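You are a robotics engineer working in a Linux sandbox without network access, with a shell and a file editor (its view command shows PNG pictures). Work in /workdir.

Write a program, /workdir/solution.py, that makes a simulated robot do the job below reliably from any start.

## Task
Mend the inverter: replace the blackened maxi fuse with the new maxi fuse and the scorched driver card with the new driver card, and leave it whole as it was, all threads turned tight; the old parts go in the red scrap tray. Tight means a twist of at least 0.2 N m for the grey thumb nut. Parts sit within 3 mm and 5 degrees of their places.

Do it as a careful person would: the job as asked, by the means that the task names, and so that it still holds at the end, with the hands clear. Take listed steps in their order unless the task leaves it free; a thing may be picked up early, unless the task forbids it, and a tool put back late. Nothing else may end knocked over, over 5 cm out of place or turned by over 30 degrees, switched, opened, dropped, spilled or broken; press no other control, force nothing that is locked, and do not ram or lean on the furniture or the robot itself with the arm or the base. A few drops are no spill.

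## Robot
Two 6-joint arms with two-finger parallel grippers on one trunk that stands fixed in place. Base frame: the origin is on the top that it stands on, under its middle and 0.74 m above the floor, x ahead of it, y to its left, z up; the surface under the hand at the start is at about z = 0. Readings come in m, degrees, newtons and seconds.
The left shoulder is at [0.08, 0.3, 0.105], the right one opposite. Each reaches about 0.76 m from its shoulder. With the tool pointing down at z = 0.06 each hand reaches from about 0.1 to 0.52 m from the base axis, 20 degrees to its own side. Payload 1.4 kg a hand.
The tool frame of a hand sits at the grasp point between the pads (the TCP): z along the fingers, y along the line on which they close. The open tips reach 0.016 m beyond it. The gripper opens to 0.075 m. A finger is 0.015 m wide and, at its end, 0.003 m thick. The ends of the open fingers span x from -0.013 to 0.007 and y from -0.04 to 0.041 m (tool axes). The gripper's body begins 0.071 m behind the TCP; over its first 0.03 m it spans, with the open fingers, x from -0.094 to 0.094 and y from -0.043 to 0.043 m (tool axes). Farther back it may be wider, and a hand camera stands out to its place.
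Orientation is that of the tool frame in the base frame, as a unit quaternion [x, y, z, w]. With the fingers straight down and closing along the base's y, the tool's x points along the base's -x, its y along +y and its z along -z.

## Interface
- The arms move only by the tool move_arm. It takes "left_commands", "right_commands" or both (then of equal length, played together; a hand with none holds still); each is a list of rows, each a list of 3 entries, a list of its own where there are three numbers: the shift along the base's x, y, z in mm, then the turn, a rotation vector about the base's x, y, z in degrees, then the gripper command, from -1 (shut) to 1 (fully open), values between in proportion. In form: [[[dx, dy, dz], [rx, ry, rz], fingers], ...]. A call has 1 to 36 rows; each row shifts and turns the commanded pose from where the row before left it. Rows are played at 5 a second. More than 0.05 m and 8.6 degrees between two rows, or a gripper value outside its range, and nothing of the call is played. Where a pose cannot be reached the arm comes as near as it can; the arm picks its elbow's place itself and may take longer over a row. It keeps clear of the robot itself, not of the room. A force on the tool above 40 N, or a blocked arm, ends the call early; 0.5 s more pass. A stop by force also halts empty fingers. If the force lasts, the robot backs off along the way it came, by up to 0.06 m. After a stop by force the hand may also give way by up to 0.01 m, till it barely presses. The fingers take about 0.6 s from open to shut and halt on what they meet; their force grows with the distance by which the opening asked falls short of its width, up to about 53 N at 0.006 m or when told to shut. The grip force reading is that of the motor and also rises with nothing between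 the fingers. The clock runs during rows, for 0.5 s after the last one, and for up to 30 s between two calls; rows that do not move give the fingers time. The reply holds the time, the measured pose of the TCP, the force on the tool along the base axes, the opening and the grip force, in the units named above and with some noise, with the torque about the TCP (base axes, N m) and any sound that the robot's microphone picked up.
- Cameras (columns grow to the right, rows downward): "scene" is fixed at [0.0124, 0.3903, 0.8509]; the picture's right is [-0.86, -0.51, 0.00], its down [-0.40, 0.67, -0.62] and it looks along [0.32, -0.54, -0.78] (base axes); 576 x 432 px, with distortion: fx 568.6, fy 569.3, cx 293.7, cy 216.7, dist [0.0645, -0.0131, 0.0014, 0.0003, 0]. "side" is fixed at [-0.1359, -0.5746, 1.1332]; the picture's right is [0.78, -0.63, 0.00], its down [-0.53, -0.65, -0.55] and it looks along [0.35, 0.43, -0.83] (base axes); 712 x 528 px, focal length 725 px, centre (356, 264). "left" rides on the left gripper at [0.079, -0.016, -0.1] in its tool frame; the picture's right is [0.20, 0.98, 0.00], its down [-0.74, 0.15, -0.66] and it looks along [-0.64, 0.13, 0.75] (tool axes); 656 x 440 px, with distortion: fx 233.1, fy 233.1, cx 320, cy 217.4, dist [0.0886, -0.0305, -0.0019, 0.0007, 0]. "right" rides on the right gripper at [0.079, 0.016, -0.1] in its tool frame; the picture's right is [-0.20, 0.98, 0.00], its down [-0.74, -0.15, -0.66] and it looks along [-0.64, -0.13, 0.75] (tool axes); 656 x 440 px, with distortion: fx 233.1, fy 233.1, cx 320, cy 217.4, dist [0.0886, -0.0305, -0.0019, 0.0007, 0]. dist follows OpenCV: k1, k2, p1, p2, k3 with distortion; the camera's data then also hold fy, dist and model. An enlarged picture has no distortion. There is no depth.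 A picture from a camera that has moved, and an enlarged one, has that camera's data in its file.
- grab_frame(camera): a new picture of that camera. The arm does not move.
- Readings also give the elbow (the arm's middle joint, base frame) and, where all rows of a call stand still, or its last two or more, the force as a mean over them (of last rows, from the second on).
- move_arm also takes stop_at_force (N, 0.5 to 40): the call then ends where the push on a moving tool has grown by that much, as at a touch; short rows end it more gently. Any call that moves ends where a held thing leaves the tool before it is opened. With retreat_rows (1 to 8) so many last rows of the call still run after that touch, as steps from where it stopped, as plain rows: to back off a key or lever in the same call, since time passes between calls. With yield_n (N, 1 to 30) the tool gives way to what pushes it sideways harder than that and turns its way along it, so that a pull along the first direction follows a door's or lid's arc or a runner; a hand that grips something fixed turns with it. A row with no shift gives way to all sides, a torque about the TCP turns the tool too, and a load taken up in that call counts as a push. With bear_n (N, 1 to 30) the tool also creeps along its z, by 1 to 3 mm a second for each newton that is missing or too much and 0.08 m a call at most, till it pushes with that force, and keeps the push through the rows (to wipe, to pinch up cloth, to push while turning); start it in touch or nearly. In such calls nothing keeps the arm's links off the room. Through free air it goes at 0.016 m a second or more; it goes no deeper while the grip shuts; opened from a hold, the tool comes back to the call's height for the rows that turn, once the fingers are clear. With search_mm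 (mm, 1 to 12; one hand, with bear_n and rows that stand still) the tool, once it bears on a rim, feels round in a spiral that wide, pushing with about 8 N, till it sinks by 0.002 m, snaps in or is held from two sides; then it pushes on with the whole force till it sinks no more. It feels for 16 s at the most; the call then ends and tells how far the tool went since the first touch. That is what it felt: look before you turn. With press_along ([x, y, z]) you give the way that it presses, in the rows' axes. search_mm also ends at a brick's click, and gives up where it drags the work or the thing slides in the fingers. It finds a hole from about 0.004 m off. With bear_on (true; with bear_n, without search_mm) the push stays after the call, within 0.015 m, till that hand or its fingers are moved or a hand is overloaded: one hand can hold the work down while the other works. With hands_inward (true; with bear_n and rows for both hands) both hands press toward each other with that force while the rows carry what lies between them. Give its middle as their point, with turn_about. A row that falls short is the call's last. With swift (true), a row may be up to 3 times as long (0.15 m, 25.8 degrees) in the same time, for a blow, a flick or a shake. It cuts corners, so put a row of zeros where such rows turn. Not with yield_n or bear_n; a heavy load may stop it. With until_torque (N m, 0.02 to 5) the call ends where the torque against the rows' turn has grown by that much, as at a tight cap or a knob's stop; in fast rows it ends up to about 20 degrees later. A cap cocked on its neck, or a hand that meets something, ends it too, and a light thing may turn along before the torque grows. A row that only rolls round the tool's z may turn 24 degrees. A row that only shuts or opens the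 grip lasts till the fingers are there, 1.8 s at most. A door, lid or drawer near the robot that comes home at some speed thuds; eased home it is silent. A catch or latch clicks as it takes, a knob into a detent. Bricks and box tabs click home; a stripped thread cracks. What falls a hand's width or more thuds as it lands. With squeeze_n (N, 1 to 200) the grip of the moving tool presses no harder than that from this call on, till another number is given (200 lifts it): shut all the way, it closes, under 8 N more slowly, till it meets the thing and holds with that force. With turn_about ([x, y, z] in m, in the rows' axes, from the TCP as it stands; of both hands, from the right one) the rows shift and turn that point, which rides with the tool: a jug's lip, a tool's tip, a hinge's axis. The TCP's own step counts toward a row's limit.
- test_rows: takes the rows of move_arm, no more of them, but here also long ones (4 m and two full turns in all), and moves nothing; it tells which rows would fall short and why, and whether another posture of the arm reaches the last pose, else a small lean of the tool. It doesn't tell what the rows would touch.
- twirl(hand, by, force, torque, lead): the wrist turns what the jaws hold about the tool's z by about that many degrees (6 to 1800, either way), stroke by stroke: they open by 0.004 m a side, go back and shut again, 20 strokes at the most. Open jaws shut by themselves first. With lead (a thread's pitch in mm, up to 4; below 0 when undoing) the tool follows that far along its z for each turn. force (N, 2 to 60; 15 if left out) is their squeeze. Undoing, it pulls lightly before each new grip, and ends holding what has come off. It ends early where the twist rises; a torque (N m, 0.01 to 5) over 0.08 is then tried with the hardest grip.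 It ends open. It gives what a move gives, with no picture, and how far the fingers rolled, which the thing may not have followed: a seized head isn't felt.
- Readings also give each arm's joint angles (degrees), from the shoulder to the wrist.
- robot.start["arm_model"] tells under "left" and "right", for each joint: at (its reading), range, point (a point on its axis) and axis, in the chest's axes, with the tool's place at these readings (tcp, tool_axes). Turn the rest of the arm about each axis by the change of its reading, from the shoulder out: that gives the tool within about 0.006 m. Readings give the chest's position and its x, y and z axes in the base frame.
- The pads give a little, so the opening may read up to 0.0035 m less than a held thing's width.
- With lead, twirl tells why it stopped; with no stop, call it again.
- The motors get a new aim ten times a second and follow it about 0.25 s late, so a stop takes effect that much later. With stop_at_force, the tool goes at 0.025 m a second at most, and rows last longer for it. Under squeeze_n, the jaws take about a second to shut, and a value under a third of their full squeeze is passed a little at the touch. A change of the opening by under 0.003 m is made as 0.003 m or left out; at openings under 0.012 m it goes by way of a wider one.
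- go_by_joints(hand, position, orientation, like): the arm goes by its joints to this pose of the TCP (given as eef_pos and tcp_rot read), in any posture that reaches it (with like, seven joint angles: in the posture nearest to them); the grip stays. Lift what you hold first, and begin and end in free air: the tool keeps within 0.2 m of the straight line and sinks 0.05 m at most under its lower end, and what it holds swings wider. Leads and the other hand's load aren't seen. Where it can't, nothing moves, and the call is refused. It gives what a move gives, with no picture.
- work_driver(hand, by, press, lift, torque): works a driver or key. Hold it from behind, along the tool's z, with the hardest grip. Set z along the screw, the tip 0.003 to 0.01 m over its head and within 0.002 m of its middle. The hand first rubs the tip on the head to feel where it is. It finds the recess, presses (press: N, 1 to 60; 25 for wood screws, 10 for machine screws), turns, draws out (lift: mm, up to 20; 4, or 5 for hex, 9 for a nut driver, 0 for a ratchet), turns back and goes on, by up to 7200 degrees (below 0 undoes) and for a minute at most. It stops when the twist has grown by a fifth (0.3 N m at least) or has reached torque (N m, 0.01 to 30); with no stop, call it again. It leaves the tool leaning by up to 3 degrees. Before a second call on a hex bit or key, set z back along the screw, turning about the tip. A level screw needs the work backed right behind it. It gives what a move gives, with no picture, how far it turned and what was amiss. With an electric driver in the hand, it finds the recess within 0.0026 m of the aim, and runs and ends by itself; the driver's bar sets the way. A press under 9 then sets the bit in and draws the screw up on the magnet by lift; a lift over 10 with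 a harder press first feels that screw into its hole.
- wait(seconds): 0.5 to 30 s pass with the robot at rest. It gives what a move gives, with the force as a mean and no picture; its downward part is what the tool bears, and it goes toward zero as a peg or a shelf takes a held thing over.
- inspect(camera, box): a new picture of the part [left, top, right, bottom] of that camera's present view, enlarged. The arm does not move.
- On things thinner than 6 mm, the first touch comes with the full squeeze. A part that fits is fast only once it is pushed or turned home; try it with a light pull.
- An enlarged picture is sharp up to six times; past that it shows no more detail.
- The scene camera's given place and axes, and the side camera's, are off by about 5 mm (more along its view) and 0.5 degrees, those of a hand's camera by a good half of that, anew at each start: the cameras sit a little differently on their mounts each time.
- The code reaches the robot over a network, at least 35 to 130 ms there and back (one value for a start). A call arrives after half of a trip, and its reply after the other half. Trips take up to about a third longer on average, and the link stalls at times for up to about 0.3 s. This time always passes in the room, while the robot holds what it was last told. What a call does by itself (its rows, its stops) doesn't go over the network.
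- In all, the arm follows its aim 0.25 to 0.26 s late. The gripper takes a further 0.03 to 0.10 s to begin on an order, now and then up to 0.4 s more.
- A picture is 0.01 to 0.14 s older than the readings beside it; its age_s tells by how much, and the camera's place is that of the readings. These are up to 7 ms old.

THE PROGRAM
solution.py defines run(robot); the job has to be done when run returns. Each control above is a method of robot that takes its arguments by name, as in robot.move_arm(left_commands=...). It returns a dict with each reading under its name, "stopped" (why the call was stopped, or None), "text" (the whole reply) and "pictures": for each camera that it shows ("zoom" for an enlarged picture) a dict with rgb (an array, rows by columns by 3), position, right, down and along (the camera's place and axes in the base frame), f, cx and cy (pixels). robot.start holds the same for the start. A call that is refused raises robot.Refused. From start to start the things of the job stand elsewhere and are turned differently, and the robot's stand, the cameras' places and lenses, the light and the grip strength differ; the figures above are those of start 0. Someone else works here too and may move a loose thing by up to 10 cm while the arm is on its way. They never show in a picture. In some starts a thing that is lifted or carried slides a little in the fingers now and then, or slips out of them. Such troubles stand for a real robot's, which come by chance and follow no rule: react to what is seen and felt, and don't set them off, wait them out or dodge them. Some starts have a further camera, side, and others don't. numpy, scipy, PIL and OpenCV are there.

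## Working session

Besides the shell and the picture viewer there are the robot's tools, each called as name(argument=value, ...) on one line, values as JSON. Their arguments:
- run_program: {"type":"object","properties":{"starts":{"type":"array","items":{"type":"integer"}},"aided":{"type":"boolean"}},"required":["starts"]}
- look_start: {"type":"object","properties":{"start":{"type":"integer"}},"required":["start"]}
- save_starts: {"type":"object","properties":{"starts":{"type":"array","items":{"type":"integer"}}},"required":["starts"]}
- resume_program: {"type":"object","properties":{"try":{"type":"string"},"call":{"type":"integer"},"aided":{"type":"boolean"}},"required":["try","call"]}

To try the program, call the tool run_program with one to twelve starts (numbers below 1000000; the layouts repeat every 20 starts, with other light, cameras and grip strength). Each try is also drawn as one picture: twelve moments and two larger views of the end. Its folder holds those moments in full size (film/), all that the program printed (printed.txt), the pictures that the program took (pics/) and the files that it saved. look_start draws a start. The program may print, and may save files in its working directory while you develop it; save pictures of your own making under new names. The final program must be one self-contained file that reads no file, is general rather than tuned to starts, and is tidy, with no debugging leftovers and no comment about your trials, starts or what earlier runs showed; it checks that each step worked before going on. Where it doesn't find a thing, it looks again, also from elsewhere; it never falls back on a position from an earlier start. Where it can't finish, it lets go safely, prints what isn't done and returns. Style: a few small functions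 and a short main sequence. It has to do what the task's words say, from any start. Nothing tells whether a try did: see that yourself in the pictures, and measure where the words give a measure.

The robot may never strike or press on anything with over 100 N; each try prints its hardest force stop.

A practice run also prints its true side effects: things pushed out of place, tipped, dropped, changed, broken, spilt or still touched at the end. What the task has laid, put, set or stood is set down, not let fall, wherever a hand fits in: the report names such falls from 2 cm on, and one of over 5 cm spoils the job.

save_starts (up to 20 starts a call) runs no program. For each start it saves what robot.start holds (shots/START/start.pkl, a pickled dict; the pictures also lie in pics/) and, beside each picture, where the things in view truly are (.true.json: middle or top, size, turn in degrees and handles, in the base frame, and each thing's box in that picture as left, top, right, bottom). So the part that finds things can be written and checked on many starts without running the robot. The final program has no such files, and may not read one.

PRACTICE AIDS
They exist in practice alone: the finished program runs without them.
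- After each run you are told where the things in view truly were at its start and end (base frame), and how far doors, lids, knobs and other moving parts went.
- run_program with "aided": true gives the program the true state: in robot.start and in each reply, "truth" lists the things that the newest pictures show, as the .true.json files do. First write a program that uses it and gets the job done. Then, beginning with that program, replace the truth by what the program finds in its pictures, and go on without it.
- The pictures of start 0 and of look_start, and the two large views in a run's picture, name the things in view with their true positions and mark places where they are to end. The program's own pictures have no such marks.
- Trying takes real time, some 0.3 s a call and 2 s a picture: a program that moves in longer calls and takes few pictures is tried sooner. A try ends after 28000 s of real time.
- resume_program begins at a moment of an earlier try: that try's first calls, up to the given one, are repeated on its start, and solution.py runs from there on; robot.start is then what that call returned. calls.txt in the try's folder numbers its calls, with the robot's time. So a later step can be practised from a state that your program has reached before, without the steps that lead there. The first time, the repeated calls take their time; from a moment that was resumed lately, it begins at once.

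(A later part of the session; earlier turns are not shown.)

```bash
cd /workdir && wc -l dev/core.py dev/things.py dev/job.py dev/dbg.py && cat dev/core.py
```

```text
  735 dev/core.py
  206 dev/things.py
  805 dev/job.py
  114 dev/dbg.py
 1860 total
import contextlib
import functools
import itertools

import cv2
import numpy as np
from scipy.optimize import least_squares
from scipy.spatial import ConvexHull
from scipy.spatial.transform import Rotation

# ---------------------------------------------------------------- geometry (mm, degrees)

X, Y, Z = np.eye(3)


def turn(vector):
    return cv2.Rodrigues(np.radians(np.array(vector, float)))[0]


def angles(rotation):
    return np.degrees(Rotation.from_matrix(rotation).as_rotvec())


def pose(place=(0, 0, 0), rotation=np.eye(3)):
    result = np.eye(4)
    result[:3, :3], result[:3, 3] = rotation, place
    return result


def twist(six):
    return pose(six[:3], turn(six[3:]))


def untwist(frame):
    return np.r_[frame[:3, 3], angles(frame[:3, :3])]


def inv(frame):
    return pose(-frame[:3, :3].T @ frame[:3, 3], frame[:3, :3].T)


def apply(frame, points):
    return np.asarray(points, float) @ frame[:3, :3].T + frame[:3, 3]


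def shifted(frame, by):
    return pose(frame[:3, 3] + by, frame[:3, :3])


def tool(place, yaw=0, pitch=0):
    """Fingers down with the camera behind them, leaned forward by pitch, then headed along yaw."""
    return pose(place, turn(Z * yaw) @ turn(Y * (180 - pitch)))


def heading(vector):
    return np.degrees(np.arctan2(vector[1], vector[0]))


def wrap(angle, period=360):
    return (angle + period / 2) % period - period / 2


norm = np.linalg.norm

# ---------------------------------------------------------------- the arm's kinematics

LOW = np.array([-148, -88, 2, -88, 2, -118.])
HIGH = np.array([173, 118, 175, 88, 178, 118.])
UPPER_ARM, FOREARM, WRIST, TOOL = 264., np.array([245., 0, 60]), 74., np.array([44, 0, 166.4])
DEAD_BAND = np.outer([-1, 1], [.38, .8, .65, .52, .6, .6])
PLAY = np.array([.17, .04, .03, .06, .1, .14])
STIFFNESS = np.radians([80, 80, 80, 10, 10, 10])
SAFE = 138
APEX = np.array([7., 0, 13])


def forward(side, q):
    """Tool pose in the frame of the arm's foot; side is 1 for the right arm and -1 for the left."""
    rotation = turn(Z * side * q[0])
    place = rotation @ (20 * X)
    for pitch, link in ((q[1], UPPER_ARM * Z), (q[2] - 90, FOREARM), (q[3], WRIST * X)):
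        rotation = rotation @ turn(Y * pitch)
        place = place + rotation @ link
    rotation = rotation @ turn(Z * side * (90 - q[4])) @ turn(X * side * q[5]) @ turn(Y * 90)
    return pose(place + rotation @ TOOL, rotation)


def inverse(side, frame):
    """Joint angles for a tool pose; beyond the arm's length the elbow is put outside its range."""
    wrist = apply(frame, -TOOL)
    yaw = heading(wrist)
    local = turn(-Z * yaw) @ frame[:3, :3]
    pitch = np.degrees(np.arctan2(-local[2, 2], local[0, 2]))
    bend = np.degrees(np.arcsin(np.clip(local[1, 2], -1, 1)))
    joint = np.array([norm(wrist[:2]) - 20, 0, wrist[2]]) - turn(Y * pitch) @ (WRIST * X)
    cosine = (UPPER_ARM ** 2 + joint @ joint - FOREARM @ FOREARM) / (2 * UPPER_ARM * norm(joint))
    shoulder = np.degrees(np.arctan2(joint[0], joint[2]) - np.arccos(np.clip(cosine, -1, 1)))
    fore = joint - turn(Y * shoulder) @ (UPPER_ARM * Z)
    slope = np.degrees(np.arctan2(FOREARM[2], FOREARM[0]) - np.arctan2(fore[2], fore[0]))
    rest = (turn(Y * pitch) @ turn(Z * bend)).T @ local
    elbow = slope - shoulder + 90 - 1000 * max(0, abs(cosine) - 1)
    return np.array([side * yaw, shoulder, elbow, wrap(pitch - slope), 90 - side * bend, side * heading(rest[1:, 1])])


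def margin(q):
    return min((q - LOW).min(), (HIGH - q).min())

# ---------------------------------------------------------------- pictures


class Picture:
    def __init__(self, data, gains=1):
        self.rgb = np.float32(data['rgb'] * gains)
        self.size = np.array(self.rgb.shape[1::-1])
        self.focal = np.array([data['f'], data.get('fy', data['f'])])
        self.centre = np.array([data['cx'], data['cy']])
        self.dist = np.array(data.get('dist', np.zeros(5)), float)
        axes = Rotation.from_matrix(np.array([data['right'], data['down'], data['along']]).T)
        self.frame = pose(1000 * np.array(data['position']), axes.as_matrix())

    def pixels(self, local):
        depth = np.maximum(local[..., 2], 1e-3)
        x, y = np.clip(local[..., 0] / depth, -3, 3), np.clip(local[..., 1] / depth, -3, 3)
        k1, k2, p1, p2 = self.dist[:4]
        r = np.minimum(x * x + y * y, 3)
        k = 1 + k1 * r + k2 * r * r
        return np.stack([x * k + 2 * p1 * x * y + p2 * (r + 2 * x * x),
                         y * k + 2 * p2 * x * y + p1 * (r + 2 * y * y)], -1) * self.focal + self.centre

    def project(self, points):
        return self.pixels(apply(inv(self.frame), points))

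    def inside(self, pixels, border=3):
        return ((pixels > border) & (pixels < self.size - 1 - border)).all(-1)

    def rays(self, pixels):
        flat = (np.reshape(pixels, (-1, 1, 2)).astype(float) - self.centre) / self.focal
        flat = cv2.undistortPoints(flat, np.eye(3), self.dist)[:, 0]
        return np.c_[flat, np.ones(len(flat))]

    def on_level(self, pixels, height):
        rays = self.rays(pixels) @ self.frame[:3, :3].T
        return self.frame[:3, 3] + rays * ((height - self.frame[2, 3]) / rays[:, 2])[:, None]


def sample(image, pixels):
    if not pixels.size:
        return np.zeros(pixels.shape[:2] + image.shape[2:])
    return cv2.remap(image, np.float32(pixels), None, cv2.INTER_LINEAR)


def blur(image, sigma):
    return cv2.GaussianBlur(image, (0, 0), sigma)


def white_balance(colours, usual):
    """Gains that give the middling one of some colours its usual tint."""
    colours = np.reshape(colours, (-1, 3)) + 1.
    return usual / np.median(colours / colours[:, 1:2], 0)

# ---------------------------------------------------------------- fitting wire models to pictures


def line(start, end, step=2., trim=0.):
    """Points along a line, each with the line's direction."""
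    start, end = np.array(start, float), np.array(end, float)
    length = norm(end - start)
    count = max(1, int((length - 2 * trim) / step))
    along = trim + (np.arange(count) + .5) * (length - 2 * trim) / count
    return np.c_[start + along[:, None] * (end - start) / length, np.tile((end - start) / length, (count, 1))]


def rectangle(x0, x1, y0, y1, z, step=2., trim=0.):
    corners = [(x0, y0, z), (x1, y0, z), (x1, y1, z), (x0, y1, z)]
    return np.vstack([line(corners[k - 1], corners[k], step, trim) for k in range(4)])


def circle(centre, radius, count=24):
    angle = np.arange(count) * 2 * np.pi / count
    return np.c_[centre + radius * np.c_[np.cos(angle), np.sin(angle), 0 * angle],
                 -np.sin(angle), np.cos(angle), 0 * angle]


def outline(picture, view, wires):
    """Where the wires fall in the picture, their normals there, and which are in view."""
    local = apply(view, wires[:, :3])
    pixels = picture.pixels(local)
    along = picture.pixels(local + .3 * wires[:, 3:6] @ view[:3, :3].T) - pixels
    along /= norm(along, axis=1, keepdims=True) + 1e-9
    seen = picture.inside(pixels) & (local[:, 2] > 20) & (norm(local[:, :2], axis=1) < 1.7 * local[:, 2])
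    return pixels, along[:, ::-1] * [-1, 1], seen


def peaks(profile, offsets, least):
    """Offset of each row's best peak, nearer ones preferred, and whether it is strong enough."""
    rows = np.arange(len(profile))
    best = np.argmax(profile * (1 - .4 * abs(offsets) / offsets[-1]), 1)
    inner = np.clip(best, 2, len(offsets) - 3)
    before, peak, after = profile[rows, inner - 2], profile[rows, inner], profile[rows, inner + 2]
    fine = np.clip((before - after) / np.minimum(before - 2 * peak + after, -1e-6), -2, 2)
    return offsets[inner] + fine * (offsets[1] - offsets[0]), (best == inner) & (peak > least) & (before * after > 0)


def fit(picture, start, spread, match, reaches, noise=.5, change=np.zeros(6)):
    """Refine a model's pose in the camera frame. spread is the covariance of a twist in the model's axes.

    match(view, reach) gives model points, the pixels that they were found at, and the normals there.
    Returns the twist, its covariance and the number of points that agree.
    """
    prior = np.linalg.inv(spread)
    for reach in reaches:
        points, found, normals = match(start @ twist(change), reach)
        scale = max(reach / 5, noise)
        for _ in range(4):
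            view = start @ twist(change)
            local = apply(view, points)
            pixels = picture.pixels(local)
            miss = ((pixels - found) * normals).sum(1)
            pull = ((picture.pixels(local + .01 * view[:3, :3].T[:, None]) - pixels) * normals).sum(2).T / .01
            slopes = np.c_[pull @ turn(change[3:]).T, np.radians(np.cross(points, pull))]
            weights = 1 / (scale * (1 + (miss / scale) ** 2)) ** 2
            information = slopes.T @ (slopes * weights[:, None]) + prior
            change = change - np.linalg.solve(information, slopes.T @ (weights * miss) + prior @ change)
    return change, np.linalg.inv(information), int((abs(miss) < 1.5 * scale).sum())


BOARD_LINES = np.vstack(
    [rectangle(*sides, 8, 4, 6) for sides in ((-110, 210, -380, 380), (-80, 56, 142, 348), (86, 190, 167, 323),
                                             (-20, 84, -287, -143), (-79, -45, -273, -137))]
    + [circle((118, y, 8), 15) for y in (-84, -28, 28, 84)])


def painted_lines(picture):
    """How much each pixel looks like a light line on the blue board."""
    smooth = blur(picture.rgb, .6)
    width = 2 * int(picture.focal[0] / 75) + 1
    ground = cv2.morphologyEx(smooth, cv2.MORPH_OPEN, np.ones((width, width), np.uint8))
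    red, green, blue = ground.transpose(2, 0, 1) + 1
    board = (red < .93 * green) & (red > .5 * green) & (blue > .98 * green) & (blue < 1.35 * green) & (green > 45)
    return (smooth[..., 0] - red + 1) / (green + 20) * cv2.dilate(board.astype(np.uint8), None)


def match_board(picture, lines, origin):
    wires = BOARD_LINES.copy()
    wires[:, :3], wires[:, 3:] = apply(origin, wires[:, :3]), wires[:, 3:] @ origin[:3, :3].T
    border = (abs(BOARD_LINES[:, 0] - 50) == 160) | (abs(BOARD_LINES[:, 1]) == 380)

    def match(view, reach):
        pixels, normals, seen = outline(picture, view, wires)
        aside = picture.pixels(apply(view, wires[:, :3] + np.cross(wires[:, 3:], origin[:3, 2]))) - pixels
        if reach < 4:
            seen &= abs((aside * normals).sum(1)) > np.where(border, .75, .35)
        offsets = np.arange(-reach, reach + .1, .5)
        offset, strong = peaks(sample(lines, pixels[:, None] + normals[:, None] * offsets[:, None]), offsets, .07)
        return wires[seen & strong, :3], (pixels + normals * offset[:, None])[seen & strong], normals[seen & strong]
    return match


def likely_turns(picture, lines, span):
    """Turns of the camera that lay the board's lines best on those in the picture."""
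    nearness = np.exp(-cv2.distanceTransform((lines < .12).astype(np.uint8), cv2.DIST_L2, 3) ** 2 / 18)
    view = inv(picture.frame)
    local = apply(view, BOARD_LINES[outline(picture, view, BOARD_LINES)[2], :3][::3])
    steps = np.arange(-span, span + .1)
    turns = Rotation.from_rotvec(np.stack(np.meshgrid(steps, steps, steps[::2]), -1).reshape(-1, 3), degrees=True)
    score = sample(nearness, picture.pixels(local @ turns.as_matrix())).sum(1)
    return [pose(rotation=turns[k].as_matrix()) for k in np.argsort(-score)[:6]]


def plan_view(picture, image, xs, ys, height):
    """An image of a picture's size, laid flat on a level; its rows run along x and its columns along y."""
    return sample(image, picture.project(np.stack(np.broadcast_arrays(xs[:, None], ys, height), -1)))


def find_board(picture):
    """The board's level pose as a fixed camera has it, and the number of points that agree."""
    lines, xs, ys = painted_lines(picture), np.arange(-100, 900, 4), np.arange(-800, 900, 4)
    seen = blur(np.minimum(plan_view(picture, lines, xs, ys, 8), .2), 1)
    seen, found = seen - blur(seen, 4), []
    for yaw in range(-45, 46):
        cells = np.round(BOARD_LINES[:, :3] @ turn(Z * yaw).T / 4).astype(int)[:, :2]
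        low = cells.min(0)
        pattern = np.zeros(cells.max(0) - low + 1, np.float32)
        pattern[tuple((cells - low).T)] = 1
        _, score, _, (column, row) = cv2.minMaxLoc(cv2.matchTemplate(seen, pattern, cv2.TM_CCORR))
        found.append((score, yaw, xs[row] - 4 * low[0], ys[column] - 4 * low[1]))
    _, yaw, x, y = max(found)
    board = pose((x, y, 0), turn(Z * yaw))
    change, _, count = fit(picture, inv(picture.frame) @ board, np.diag(np.square([10, 10, 6, .6, .6, 2])),
                           match_board(picture, lines, np.eye(4)), (6, 4, 3, 2))
    board = board @ twist(change)
    return pose(board[:3, 3] * (X + Y), turn(Z * heading(board[:3, 0]))), count


def tinted(picture, hues, least):
    """Mask of the pixels whose hue lies in a range and whose saturation is above least."""
    hue, saturation, value = cv2.cvtColor(blur(picture.rgb, .7), cv2.COLOR_RGB2HSV).transpose(2, 0, 1)
    return ((hue - hues[0]) % 360 < hues[1] - hues[0]) & (saturation > least) & (value > 30)


def patches(picture, mask, height):
    """The patches of a mask, each as the points of its rim on a level, the largest first."""
    rims = cv2.findContours(mask.astype(np.uint8), cv2.RETR_EXTERNAL, cv2.CHAIN_APPROX_NONE)[0]
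    rims = [picture.on_level(rim, height)[:, :2].astype(np.float32) for rim in rims
            if len(rim) > 12 and (picture.rays(rim) @ picture.frame[2, :3]).max() < -.2]
    return sorted(rims, key=cv2.contourArea, reverse=True)

# ---------------------------------------------------------------- keeping clear


class Solid:
    """The convex hull of some points."""

    def __init__(self, points):
        self.points, self.hull = points, ConvexHull(points)
        planes = np.unique(self.hull.equations.round(4), axis=0)
        self.normals, self.offsets = planes[:, :3].T, planes[:, 3]

    def distance(self, points):
        return (points @ self.normals + self.offsets).max(-1)

    def hides(self, points, eye):
        slopes = (eye - points) @ self.normals + 1e-9
        crossings = -(points @ self.normals + self.offsets + .05) / slopes
        return np.where(slopes < 0, crossings, 0).max(1) < np.where(slopes > 0, crossings, 1).min(1)

    def wires(self, step):
        """Points along the edges, each with the edge's direction and the normals of the faces beside it."""
        faces, normals, wires = self.hull.simplices, self.hull.equations[:, :3], []
        for one, others in enumerate(self.hull.neighbors):
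            for other in others[(others > one) & (normals[others] @ normals[one] < .999)]:
                points = line(*self.points[np.intersect1d(faces[one], faces[other])], step)
                wires.append(np.c_[points, np.tile(np.r_[normals[one], normals[other]], (len(points), 1))])
        return np.vstack(wires)


def block(x, y, top, bottom, radius=0., bevel=0.):
< truncated lines 344-456 >
...t.append(q + slack + lead)
            last = q
        return result

    def play(self, commands, rest=2, first=0, **options):
        """Send joint commands as rows of the tool's pose; returns why the arm stopped early, if it did."""
        still = [[0, 0, 0], [0, 0, 0], self.grip]
        rows, before, scale = [still] * first, forward(self.side, self.command), 3 if options.get('swift') else 1
        for self.command in np.clip(np.reshape(commands, (-1, 6)), LOW + .5, HIGH - .5):
            after = forward(self.side, self.command)
            shift, rotation = after[:3, 3] - before[:3, 3], angles(after[:3, :3] @ before[:3, :3].T)
            parts = int(max(norm(shift) / 48, norm(rotation) / 8.4) / scale) + 1
            rows += [[(shift / parts).tolist(), (rotation / parts).tolist(), self.grip]] * parts
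            before = after
        rows += [still] * rest
        for begin in range(0, len(rows), 36):
            self.read(self.robot.move_arm(**{self.name + '_commands': rows[begin:begin + 36]}, **options))
            stopped = self.reply['stopped'] or 'out of reach' in self.reply['text']
            slipped = self.load and self.width < self.span - 2.5
            if stopped or slipped:
                self.relax()
            if slipped:
                thing, self.load = self.load, None
                thing.lost = True
                raise Failed(f'the {thing.name} has slipped from the fingers')
            if stopped:
                return stopped

    def relax(self):
        """Make the arm's command the pose that it has."""
        q, reading = self.q, self.foot @ forward(self.side, self.q)
        try:
            self.read(self.robot.go_by_joints(hand=self.name, position=(reading[:3, 3] / 1000).tolist(),
                                              orientation=Rotation.from_matrix(reading[:3, :3]).as_quat().tolist()))
            self.command = q
        except self.robot.Refused:
            if self.reply['stopped'] or 'out of reach' in self.reply['text']:
                self.command = q
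            else:
                self.let_up()

    def levers(self, q):
        """How far the tool goes for a degree of each joint."""
        links = [self.true(q + unit)[:3, 3] - self.true(q - unit)[:3, 3] for unit in np.eye(6)]
        return np.array(links) / 2 / (1 - PLAY)[:, None]

    def strain(self, q, force):
        """How far the command has to lie beyond the joint angles q for the tool to push with a force."""
        return np.degrees(self.levers(q)) @ force / 1000 / STIFFNESS

    def follow(self, path, force=None, **options):
        """Follow a path of joint angles, bearing on something with a force if one is given."""
        strains = [0 if force is None else self.strain(q, force) for q in path]
        if self.play([command + strain for command, strain in zip(self.commands(path), strains)], **options):
            self.barred += self.aim
            raise Failed(f'the {self.name} arm was stopped on its way')

    def push(self, force, path=(), **options):
        """Follow a path, and then press with a force."""
        links = path[-1] if len(path) else self.q - self.slack
        strain = self.strain(links, force)
        *commands, last = self.commands([*path, links + np.clip(strain, -.1, .1)])
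        return self.play(commands + [last + strain], **options)

    def let_up(self):
        """Stop pressing."""
        self.play(self.q + self.band.mean(0), rest=1)

    def bearing(self, place):
        return heading(place - self.placed[:3, 3])

    def eased(self, frame):
        """A tool pose leaned outward as little as the wrist's range asks for."""
        across = turn(Z * self.bearing(frame[:3, 3])) @ Y
        for _ in range(12):
            q = self.joints(frame)
            excess = 8 if q[2] < LOW[2] else min(q[3] - HIGH[3] + 3.5, 16) / 2
            if excess < .1:
                break
            frame = pose(frame[:3, 3], turn(-across * excess) @ frame[:3, :3])
        return frame

    def room(self, frame):
        return margin(self.joints(frame))

    def shape(self, frame, width):
        """Points on the hand and on the wrist's motor, which stands out from it."""
        wrist = apply(frame, -TOOL)
        across = turn(Z * self.bearing(wrist)) @ Y
        out = np.cross(frame[:3, 2], across) / norm(np.cross(frame[:3, 2], across))
        motor = np.array([(x, y, z) for x in (-25, 10, 45) for y in (-35, 0, 35) for z in (60, 100)])
        return np.vstack([apply(frame, np.vstack(hand_shape(width))), wrist + motor @ [np.cross(out, across), across, out]])

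    def solids(self, frame, width):
        return [Solid(apply(frame, points)) for points in hand_shape(width)]

    def fingers(self, frame, width=None):
        return [apply(frame, finger(width or self.width, side, (16, 8, -8, -30, -45))) for side in (-1, 1)]

    def links(self, q):
        """The arm's column and upper arm, in the frame of its foot."""
        shoulder = pose(rotation=turn(Z * self.side * q[0])) @ pose(20 * X, turn(Y * q[1]))
        return Rod(np.array([-105 * Z, 10 * Z]), 45), Rod(apply(shoulder, [0 * Z, UPPER_ARM * Z]), 57)

    def clearance(self, frame, width, obstacles):
        """The gap between the arm at a pose and the obstacles or the robot itself, which keeps its distance unasked."""
        q, other = self.joints(frame), self.other
        elbow = apply(self.placed, self.links(q)[1].end + np.outer([-54, 54], Y))
        points, read = np.vstack([self.shape(frame, width), elbow]), apply(forward(self.side, q), np.vstack(hand_shape(75)))
        trunk = [Rod(apply(self.base, [-40 * Z, 25 * Z]), 60), Rod(apply(self.base, [0 * Z, 75 * Z]), 46),
                 Rod(apply(self.base, [(0, 0, 90), (-170, 0, 600)]), 28)]
        return min(*(link.distance(read).min() for link in self.links(q)),
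                   *(link.distance(apply(inv(other.foot) @ self.foot, read)).min() for link in other.links(other.q)),
                   *(obstacle.distance(points).min() for obstacle in trunk + obstacles))

    def best(self, options, obstacles, enough=8.):
        """Of options (cost, opening, poses, ...), the one in reach with the most clearance for its cost, and its merit."""
        def price(option):
            return option[0] + 8 * sum(norm(untwist(inv(frame) @ option[2][0])) < 15 for frame in self.barred)

        merit, chosen = -np.inf, None
        for option in sorted(options, key=price):
            cost, width, frames = price(option), *option[1:3]
            if enough - cost > merit and min(map(self.room, frames)) > 3:
                gap = min(self.clearance(frame, width, obstacles) for frame in frames)
                if gap > 0 and min(gap, enough) - cost > merit:
                    merit, chosen = min(gap, enough) - cost, option
        return chosen, merit

    def choose(self, options, obstacles, enough=8.):
        chosen, _ = self.best(options, obstacles, enough)
        if chosen is None:
            raise Failed(f'the {self.name} hand has no room')
        self.aim = [chosen[2][0]]
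        return chosen[1:]

    def swing(self, frame, step=7.):
        """Travel through free air, joint by joint but without sinking on the way."""
        frame, start, height = self.eased(frame), self.q - self.slack, self.place[2]
        goal = np.clip(self.joints(frame), LOW + 2, HIGH - 2)
        count = int(max(abs(goal - start)[:5].max(), abs(goal - start)[5] / 2, norm(frame[:3, 3] - self.place) / 5) / step) + 1
        path = []
        for part in np.arange(1, count + 1) / count:
            between = self.true(start + part * (goal - start))
            between[2, 3] = max(between[2, 3], height + part * (frame[2, 3] - height))
            path.append(self.joints(self.eased(between)))
        self.follow(path[:-1] + [goal], swift=True)

    def glide(self, frame, step=10., **options):
        """Move in a straight line, by about step mm a row."""
        start = self.true()
        shift, rotation = frame[:3, 3] - start[:3, 3], angles(frame[:3, :3] @ start[:3, :3].T)
        count = int(max(norm(shift), 2 * norm(rotation)) / step) + 1
        frames = [pose(start[:3, 3] + part * shift, turn(part * rotation) @ start[:3, :3])
                  for part in np.arange(1, count + 1) / count]
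        self.follow([self.joints(self.eased(frame)) for frame in frames], **options)

    def rise(self, height, step=15.):
        if self.place[2] < height - 5:
            self.glide(shifted(self.true(), Z * (height - self.place[2])), step, rest=0)

    def travel(self, frame, height=SAFE):
        """Go up, over and down to a pose."""
        self.rise(height)
        self.swing(shifted(frame, Z * max(0, height - frame[2, 3])))
        if frame[2, 3] < height:
            self.glide(frame, 15)

    def settle(self, frame, within=.6, square=.7):
        """Come to rest at a pose in free air, learning on the way how far each joint trails its command."""
        frame = self.eased(frame)
        for _ in range(7):
            before, links, miss = self.q, self.q - self.slack, frame[:3, 3] - self.place
            if norm(angles(frame[:3, :3] @ self.true()[:3, :3].T)) > square:
                change = self.joints(frame) - links
            elif norm(miss) > within:
                levers = self.levers(self.q)[:3]
                change = np.r_[np.linalg.solve(levers.T, miss), 0, 0, 0]
                change[:3] *= abs(change[:3]) * norm(levers, axis=1) > .25
            else:
                return True
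            self.follow([links + change])
            lag = self.command - self.q + .1 * np.sign(change) * (abs(self.q - before) < .02)
            self.band = np.clip(np.where([change < -.02, change > .02], lag, self.band), DEAD_BAND - 1.2, DEAD_BAND + 1.2)
        return False

    def opening(self, width):
        """Set the opening that the next rows ask for."""
        self.grip = float(np.clip(width / 37.5 - 1, -1, 1))

    def jaws(self, width):
        self.opening(width)
        self.play([], rest=1)

    # ---- seeing

    def picture(self, box=None):
        reply = self.robot.grab_frame(camera=self.name) if box is None else self.robot.inspect(camera=self.name, box=box)
        picture = Picture(next(iter(reply['pictures'].values())), self.gains)
        picture.frame = self.true() @ self.mount
        return picture

    def zoom(self, point, radius):
        """An enlarged picture of what lies within radius of a point."""
        self.lens.frame = self.true() @ self.mount
        half = np.clip(radius * self.lens.focal[0] / apply(inv(self.lens.frame), point)[2], 36, 215)
        half = half * self.lens.size / self.lens.size[1]
        middle = np.clip(self.lens.project(point), half, self.lens.size - half)
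        return self.picture([int(value) for value in np.r_[middle - half, middle + half]])

    def balance(self):
        """Take the camera's colour cast from the board."""
        picture = self.picture()
        colours = plan_view(picture, picture.rgb, np.arange(-100, 200, 6), np.arange(-370, 371, 6), 8)
        red, green, blue = colours.transpose(2, 0, 1)
        bare = (.45 * blue < red) & (red < 1.05 * blue) & (green > .7 * np.percentile(green[green > 0], 80))
        self.gains = self.gains * white_balance(colours[bare], (.8, 1, 1.1))

    def learn(self, change, covariance, slopes):
        """Take in a tool twist that a picture gave."""
        spread = slopes @ self.doubt @ slopes.T
        gain = self.doubt @ slopes.T @ np.linalg.inv(spread)
        wanted = self.true() @ twist(change)
        for _ in range(3):
            self.errors = self.errors + gain @ untwist(inv(self.true()) @ wanted)
        self.doubt = self.doubt - gain @ (spread - covariance) @ gain.T
        self.bring_load()

    def slopes(self):
        back = inv(self.true())
        return np.stack([untwist(back @ self.true(errors=self.errors + .01 * unit)) for unit in np.eye(24)], 1) / .01

    def locate(self):
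        """Find the hand's true pose from the board's lines; whether enough of them are in view."""
        picture, slopes = self.picture(), self.slopes()
        lines, spread = painted_lines(picture), slopes @ self.doubt @ slopes.T
        starts = [np.eye(4)] + (likely_turns(picture, lines, 8) if spread[3:, 3:].trace() > 2 else [])
        fits = []
        for start in starts:
            frame = picture.frame @ start @ inv(self.mount)
            change, covariance, count = fit(picture, inv(self.mount), spread, match_board(picture, lines, inv(frame)),
                                            (8, 5, 3, 2))
            fits.append((count, frame @ inv(twist(change)), covariance))
        self.count, frame, covariance = max(fits, key=lambda entry: entry[0])
        self.surprise = untwist(inv(self.true()) @ frame)
        if self.count > 80:
            self.learn(self.surprise, covariance, slopes)
        return self.count > 80

    def fingertips(self):
        """Rays from the camera to the two fingertips."""
        picture = self.picture([232, 140, 408, 258])
        bright, found = blur(picture.rgb, .8).max(2), []
        for side in (-1, 1):
            x, y = picture.pixels(apply(inv(self.mount), [5, side * (self.width / 2 + 1), 16])).astype(int)
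            left, top = max(x - 45, 0), max(y - 45, 0)
            patch = bright[top:y + 45, left:x + 45]
            dark = patch < .6 * np.percentile(patch, 4) + .4 * min(np.percentile(patch[:15], 20), 2.5 * np.percentile(patch, 4))
            dark = cv2.morphologyEx(dark.astype(np.uint8), cv2.MORPH_OPEN, cv2.getStructuringElement(cv2.MORPH_ELLIPSE, (5, 5)))
            _, labels, stats, _ = cv2.connectedComponentsWithStats(dark)
            rows, columns = np.nonzero(labels == 1 + stats[1:, 4].argmax())
            widths = np.bincount(rows)
            share = np.clip(150 - np.cumsum(widths) + widths, 0, widths) / np.maximum(widths, 1)
            found.append([np.average(columns, weights=share[rows]) + left, np.average(rows, weights=share[rows]) + top])
        return picture.rays(np.array(found))[:, :2]

    def calibrate(self):
        """Find where the camera sits on the hand, from its view of the fingertips over the bare board."""
        views = []
        for width in (75, 50, 25):
            self.jaws(width)
            views.append((self.width, self.fingertips()))

        def mount(five):
            return pose(self.mount[:3, 3] + five[:3], turn([five[3], 0, five[4]]) @ self.mount[:3, :3])

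        def misses(five):
            tips = np.array([apply(inv(mount(five)), APEX + np.outer([-1, 1], Y) * (width / 2 + 1.57)) for width, _ in views])
            return np.r_[140 * (tips[..., :2] / tips[..., 2:] - [rays for _, rays in views]).ravel(), .03 * five[3:]]

        result = least_squares(misses, np.zeros(5))
        self.cal = np.r_[result.x, abs(result.fun).max()]
        if abs(result.fun).max() > .4:
            return False
        self.mount = mount(result.x)
        return True
```

```bash
cd /workdir && cat dev/things.py
```

```text
# ---------------------------------------------------------------- the things


class Thing:
    """A loose thing. Its frame is at the middle of its top, and has the inverter's axes where it belongs.

    body lists the blocks that have its colour, trim the other blocks, and marks the wires of what is drawn on it.
    It comes to rest with one of its tilts about y, as a rule the first.
    A knurled thing departs from its blocks by that many mm, and is told by the outline of its colour alone.
    """

    def __init__(self, name, colour, seat, tilts, step, body, trim=(), marks=(), knurl=0.):
        self.name, self.colour, self.seat, self.tilts, self.knurl = name, colour, pose(seat), tilts, knurl
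        self.lost = self.upset = False
        self.body, self.trim = [Solid(points) for points in body], [Solid(points) for points in trim]
        wires = [solid.wires(step) for solid in self.body + self.trim] + [np.c_[mark, 0 * mark] for mark in marks]
        self.wires = np.vstack(wires)
        self.coloured = np.arange(len(self.wires)) < sum(map(len, wires[:len(body)]))
        self.size, self.middle = np.ptp(self.wires[:, :3], axis=0), Z * np.vstack(body)[:, 2].min() / 2
        self.frame = self.seat

    @property
    def place(self):
        return apply(self.frame, self.middle)

    @property
    def seated(self):
        return norm(self.place - apply(self.seat, self.middle)) < 4

    @property
    def over_seat(self):
        return norm((self.place - self.seat[:3, 3])[:2]) < 8

    @property
    def height(self):
        """How high its middle lies over the ground, as a rule."""
        return -self.lowest(self.laid(0 * Z, 0, self.tilts[0]))

    def lowest(self, frame):
        return apply(frame, self.wires[:, :3])[:, 2].min()

    def distance(self, points):
        return np.min([solid.distance(apply(inv(self.frame), points)) for solid in self.body + self.trim], 0)

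    def silhouette(self, picture, view, solids=None):
        shape = np.zeros(picture.rgb.shape[:2], np.float32)
        for solid in self.body if solids is None else solids:
            cv2.fillConvexPoly(shape, cv2.convexHull(np.int32(16 * picture.pixels(apply(view, solid.points)))), 1, shift=4)
        return shape

    def visible(self, eye, screens):
        """Which wires show as edges from a point."""
        points, one, other = self.wires[:, :3], self.wires[:, 6:9], self.wires[:, 9:]
        facing = np.c_[((eye - points) * one).sum(1), ((eye - points) * other).sum(1)] >= 0
        shown = np.where((one * other).sum(1) < .75, facing.any(1), facing[:, 0] != facing[:, 1])
        for solid in (*self.body, *self.trim, *screens):
            shown[shown] = ~solid.hides(points[shown], eye)
        return shown

    def match(self, picture, frame, spread, starts, screens=()):
        """Fit the wires to a picture from several starting poses; returns the best pose and how well it agrees."""
        view, smooth = inv(picture.frame) @ frame, np.log(blur(picture.rgb, 1) + 30)
        colour = blur(self.colour(picture).astype(np.float32), 1)
        in_the_open = 1 - cv2.dilate(self.silhouette(picture, view, screens), np.ones((15, 15)))
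        noise = max(1, self.knurl * picture.focal[0] / view[2, 3])

        def edges(view, reach):
            shown = self.visible(inv(view)[:3, 3], screens)
            pixels, normals, seen = outline(picture, view, self.wires[shown])
            offsets = np.arange(-reach, reach + .1, .5)
            across = pixels[:, None] + normals[:, None] * offsets[:, None]
            if reach > 10 or self.knurl:
                inner = sample(self.silhouette(picture, view), pixels[:, None] + normals[:, None] * [[-2], [2]])
                side = (inner[:, 1] - inner[:, 0]).round() * self.coloured[shown]
                profile, seen = np.gradient(sample(colour, across), axis=1) * side[:, None], seen & (side != 0)
            else:
                profile = 2 * np.minimum(norm(np.gradient(sample(smooth, across), axis=1), axis=2), 1)
            (offset, strong), edges.total = peaks(profile, offsets, .06), seen.sum()
            return self.wires[shown][seen & strong, :3], (pixels + normals * offset[:, None])[seen & strong], normals[seen & strong]

        def attempt(start, reaches):
            change, _, count = fit(picture, view, np.diag(np.square(spread)), edges, np.maximum(reaches, round(3 * noise)), noise,
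                                   untwist(inv(frame) @ start))
            shape = self.silhouette(picture, view @ twist(change))
            stray = (colour * in_the_open * (cv2.dilate(shape, np.ones((31, 31))) - cv2.dilate(shape, None))).sum() / (shape.sum() + 1)
            fill = ((colour * in_the_open * shape).sum() + 30) / ((in_the_open * shape).sum() + 30)
            agreement = count / max(edges.total, 20) * (fill if self.knurl else min(1, 4 * fill))
            return agreement - .003 * ((change / spread) ** 2).sum(), stray, frame @ twist(change)

        score, stray, found = max((attempt(start, reaches) for start in starts for reaches in ((24, 12, 6, 4, 3), (8, 6, 4, 3))),
                                  key=lambda entry: entry[0] - 2 * entry[1])
        return found, score - min(2 * stray, .25)

    def track(self, picture, frame, spread, fingers=(), tries=10):
        """The pose at which the thing is seen near an expected one, and how well the picture agrees."""
        screens, starts = [Solid(apply(inv(frame), points)) for points in fingers], [frame]
        hidden = self.silhouette(picture, inv(picture.frame) @ frame, screens)
        colour = np.pad(((self.colour(picture) - np.float32(.3)) * (1 - hidden))[::2, ::2], 100)
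        for change in np.random.default_rng(0).uniform(-1.5, 1.5, (tries, 6)) * spread:
            away = apply(frame, self.middle) - picture.frame[:3, 3]
            start = shifted(frame @ twist(change * [0, 0, 0, 1, 1, 1]), away * (frame[:3, :3] @ change[:3] @ away) / (away @ away))
            view = inv(picture.frame) @ start
            shape = blur(self.silhouette(picture, view), 3)[::2, ::2]
            shift = 2 * np.array(cv2.minMaxLoc(cv2.matchTemplate(colour, shape, cv2.TM_CCORR))[3]) - 200
            starts.append(shifted(start, picture.frame[:3, :2] @ (shift * apply(view, self.middle)[2] / picture.focal)))
        return self.match(picture, frame, np.array(spread), starts, screens)

    def laid(self, place, yaw, tilt):
        return pose(place, turn(Z * yaw) @ turn(Y * tilt)) @ pose(-self.middle)

    def resting(self, picture, pixel, tilt):
        """Where the thing's middle is if it shows at a pixel and rests, with a tilt, on the cover or else on the ground."""
        height = -self.lowest(self.laid(0 * Z, 0, tilt))
        place = picture.on_level(pixel, COVER.frame[2, 3] - 24 + height)[0]
        if self is not COVER and COVER.distance(place - height * Z) < 1:
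            return place
        return picture.on_level(pixel, ground(picture.on_level(pixel, height + 4)[0]) + height)[0]

    def lying(self, picture, near, screens=()):
        """The pose at which the thing rests under the patch of its colour near a place, and how well that agrees."""
        _, labels, stats, centres = cv2.connectedComponentsWithStats(self.colour(picture).astype(np.uint8))
        if len(stats) < 2:
            return self.frame, 0
        area = self.silhouette(picture, inv(picture.frame) @ self.laid(near, 0, self.tilts[0])).sum() + 1
        best = 1 + (abs(np.log(stats[1:, 4] / area)) + norm(centres[1:] - picture.project(near), axis=1) / area ** .5 / 3).argmin()
        patch, found = labels == best, []
        for tilt in self.tilts[:1] if self.knurl and not self.upset else self.tilts:
            middle = self.resting(picture, centres[best], tilt)
            for first in (0, 180) if tilt % 180 else (-90,):
                frame = min((self.laid(middle, yaw, tilt) for yaw in range(first, first + 180, 6)),
                            key=lambda frame: abs(self.silhouette(picture, inv(picture.frame) @ frame) - patch).sum())
                spread = [6, 8, 8, 8, 4, 4] if tilt % 180 else [15, 15, 6, 3, 3, 6]
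                found.append((*self.track(picture, frame, spread, screens, 3 if tilt else 8), tilt))
        frame, score, tilt = max(found, key=lambda entry: entry[1])
        if norm(self.size) < 100:
            middle = apply(frame, self.middle)
            frame = shifted(frame, self.resting(picture, picture.project(middle), tilt) - middle)
        return frame, score


def ground(place):
    """Height of the board or the table under something that lies at a place."""
    return float(np.interp(max(abs(place[0] - 50) - 165, abs(place[1]) - 385), [0, 20], [8, 0]))


def hue(low, high, least):
    return lambda picture: tinted(picture, (low, high), least)


def card_green(picture):
    """Both of the card's greens, or only that of its head where the inverter's own circuit board fills the view."""
    mask = tinted(picture, (95, 165), .33)
    return mask if mask.mean() < .2 else tinted(picture, (95, 134), .33)


def solid_parts(picture, mask, size):
    """A mask without its specks and threads; size is their greatest width as an angle."""
    width = 2 * int(picture.focal[0] * size / 2) + 1
    return cv2.morphologyEx(mask.astype(np.uint8), cv2.MORPH_OPEN, cv2.getStructuringElement(cv2.MORPH_ELLIPSE, (width, width)))


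def grey(picture):
    red, green, blue = blur(picture.rgb, 1).transpose(2, 0, 1) + 1
    return solid_parts(picture, (red > .82 * blue) & (red < 1.15 * blue) & (red > .85 * green), .018)


def burnt(picture):
    red, green, blue = blur(picture.rgb, 1).transpose(2, 0, 1) + 1
    mask = (red > 1.15 * blue) & (green > .95 * blue) & (red > .9 * green) & (red < 1.8 * green) & (red + green < 230)
    return solid_parts(picture, mask, .009)


def prism(radius, top, bottom):
    return np.vstack([circle((0, 0, z), radius, 20)[:, :3] for z in (top, bottom)])


def maxi_fuse(name, colour):
    return Thing(name, colour, (-23.5, 30, 54), [-90], 1, [block(4.48, 14.6, 0, -2), block(4.17, 14.24, -1, -21.45)],
                 [block(.4, 4.13, -21, -33.85) + y * Y for y in (-8.34, 8.34)],
                 [rectangle(-1.45, 1.45, y - 1.27, y + 1.27, .6, .6) for y in (-11.12, 11.12)])


def driver_card(name, colour):
    return Thing(name, colour, (-21.5, -24, 61), [-80, 80], 1, [block(6, 25, 0, -9, 1.8, .9), block(.85, 25, -8, -32)],
                 [block(.8, half, -31, -39.8) + y * Y for y, half in ((-13, 5), (7, 11))])


def socket(seat, x, y, slots):
    return Thing('socket', lambda picture: ~tinted(picture, (95, 185), .3), seat, [0], 1, [block(x, y, 0, 17 - seat[2])], [],
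                 [rectangle(-half_x, half_x, middle - half_y, middle + half_y, 0, 1) for middle, half_x, half_y in slots])


STUDS = [(x, y) for y in (86, -86) for x in (-51, 51)]
PINS = [(0, -62), (0, 62)]
FUSE, OLD_FUSE = maxi_fuse('new fuse', hue(10, 40, .25)), maxi_fuse('old fuse', burnt)
CARD, OLD_CARD = driver_card('new card', card_green), driver_card('old card', burnt)
COVER = Thing('cover', hue(205, 240, .58), (0, 0, 104), [0], 3, [block(60, 95, -24, -74, 3)], [block(8, 43, 0, -10)],
              [circle((*stud, -24), 3.5, 12) for stud in STUDS])
GUARD = Thing('guard', hue(20, 85, .11), (0, 0, 75), [0], 2, [block(44, 70, -9, -12, 6), block(7, 21, 0, -10, 3)], [],
              [circle((*pin, -9), 2.8, 12) for pin in PINS])
NUTS = [Thing('nut', grey, (*stud, 97), [0, 47, 90, 180], 1, [prism(12.6, 0, -10)], [prism(6.5, -9, -17)], knurl=.6) for stud in STUDS]
TRAY = Thing('tray', hue(-15, 12, .5), (0, 0, -99), [0], 3, [block(65, 45, 0, -25, 12)])
SOCKETS = {FUSE: socket((-23.5, 30, 32.7), 8.15, 18.5, [(y, .75, 4.4) for y in (-8.3, 8.3)]),
           CARD: socket((-21.5, -24, 29), 4.5, 24, [(-13, 1.1, 5.35), (7, 1.1, 11.3)])}
THINGS = [FUSE, CARD, OLD_FUSE, OLD_CARD, COVER, GUARD, TRAY, *NUTS]
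```

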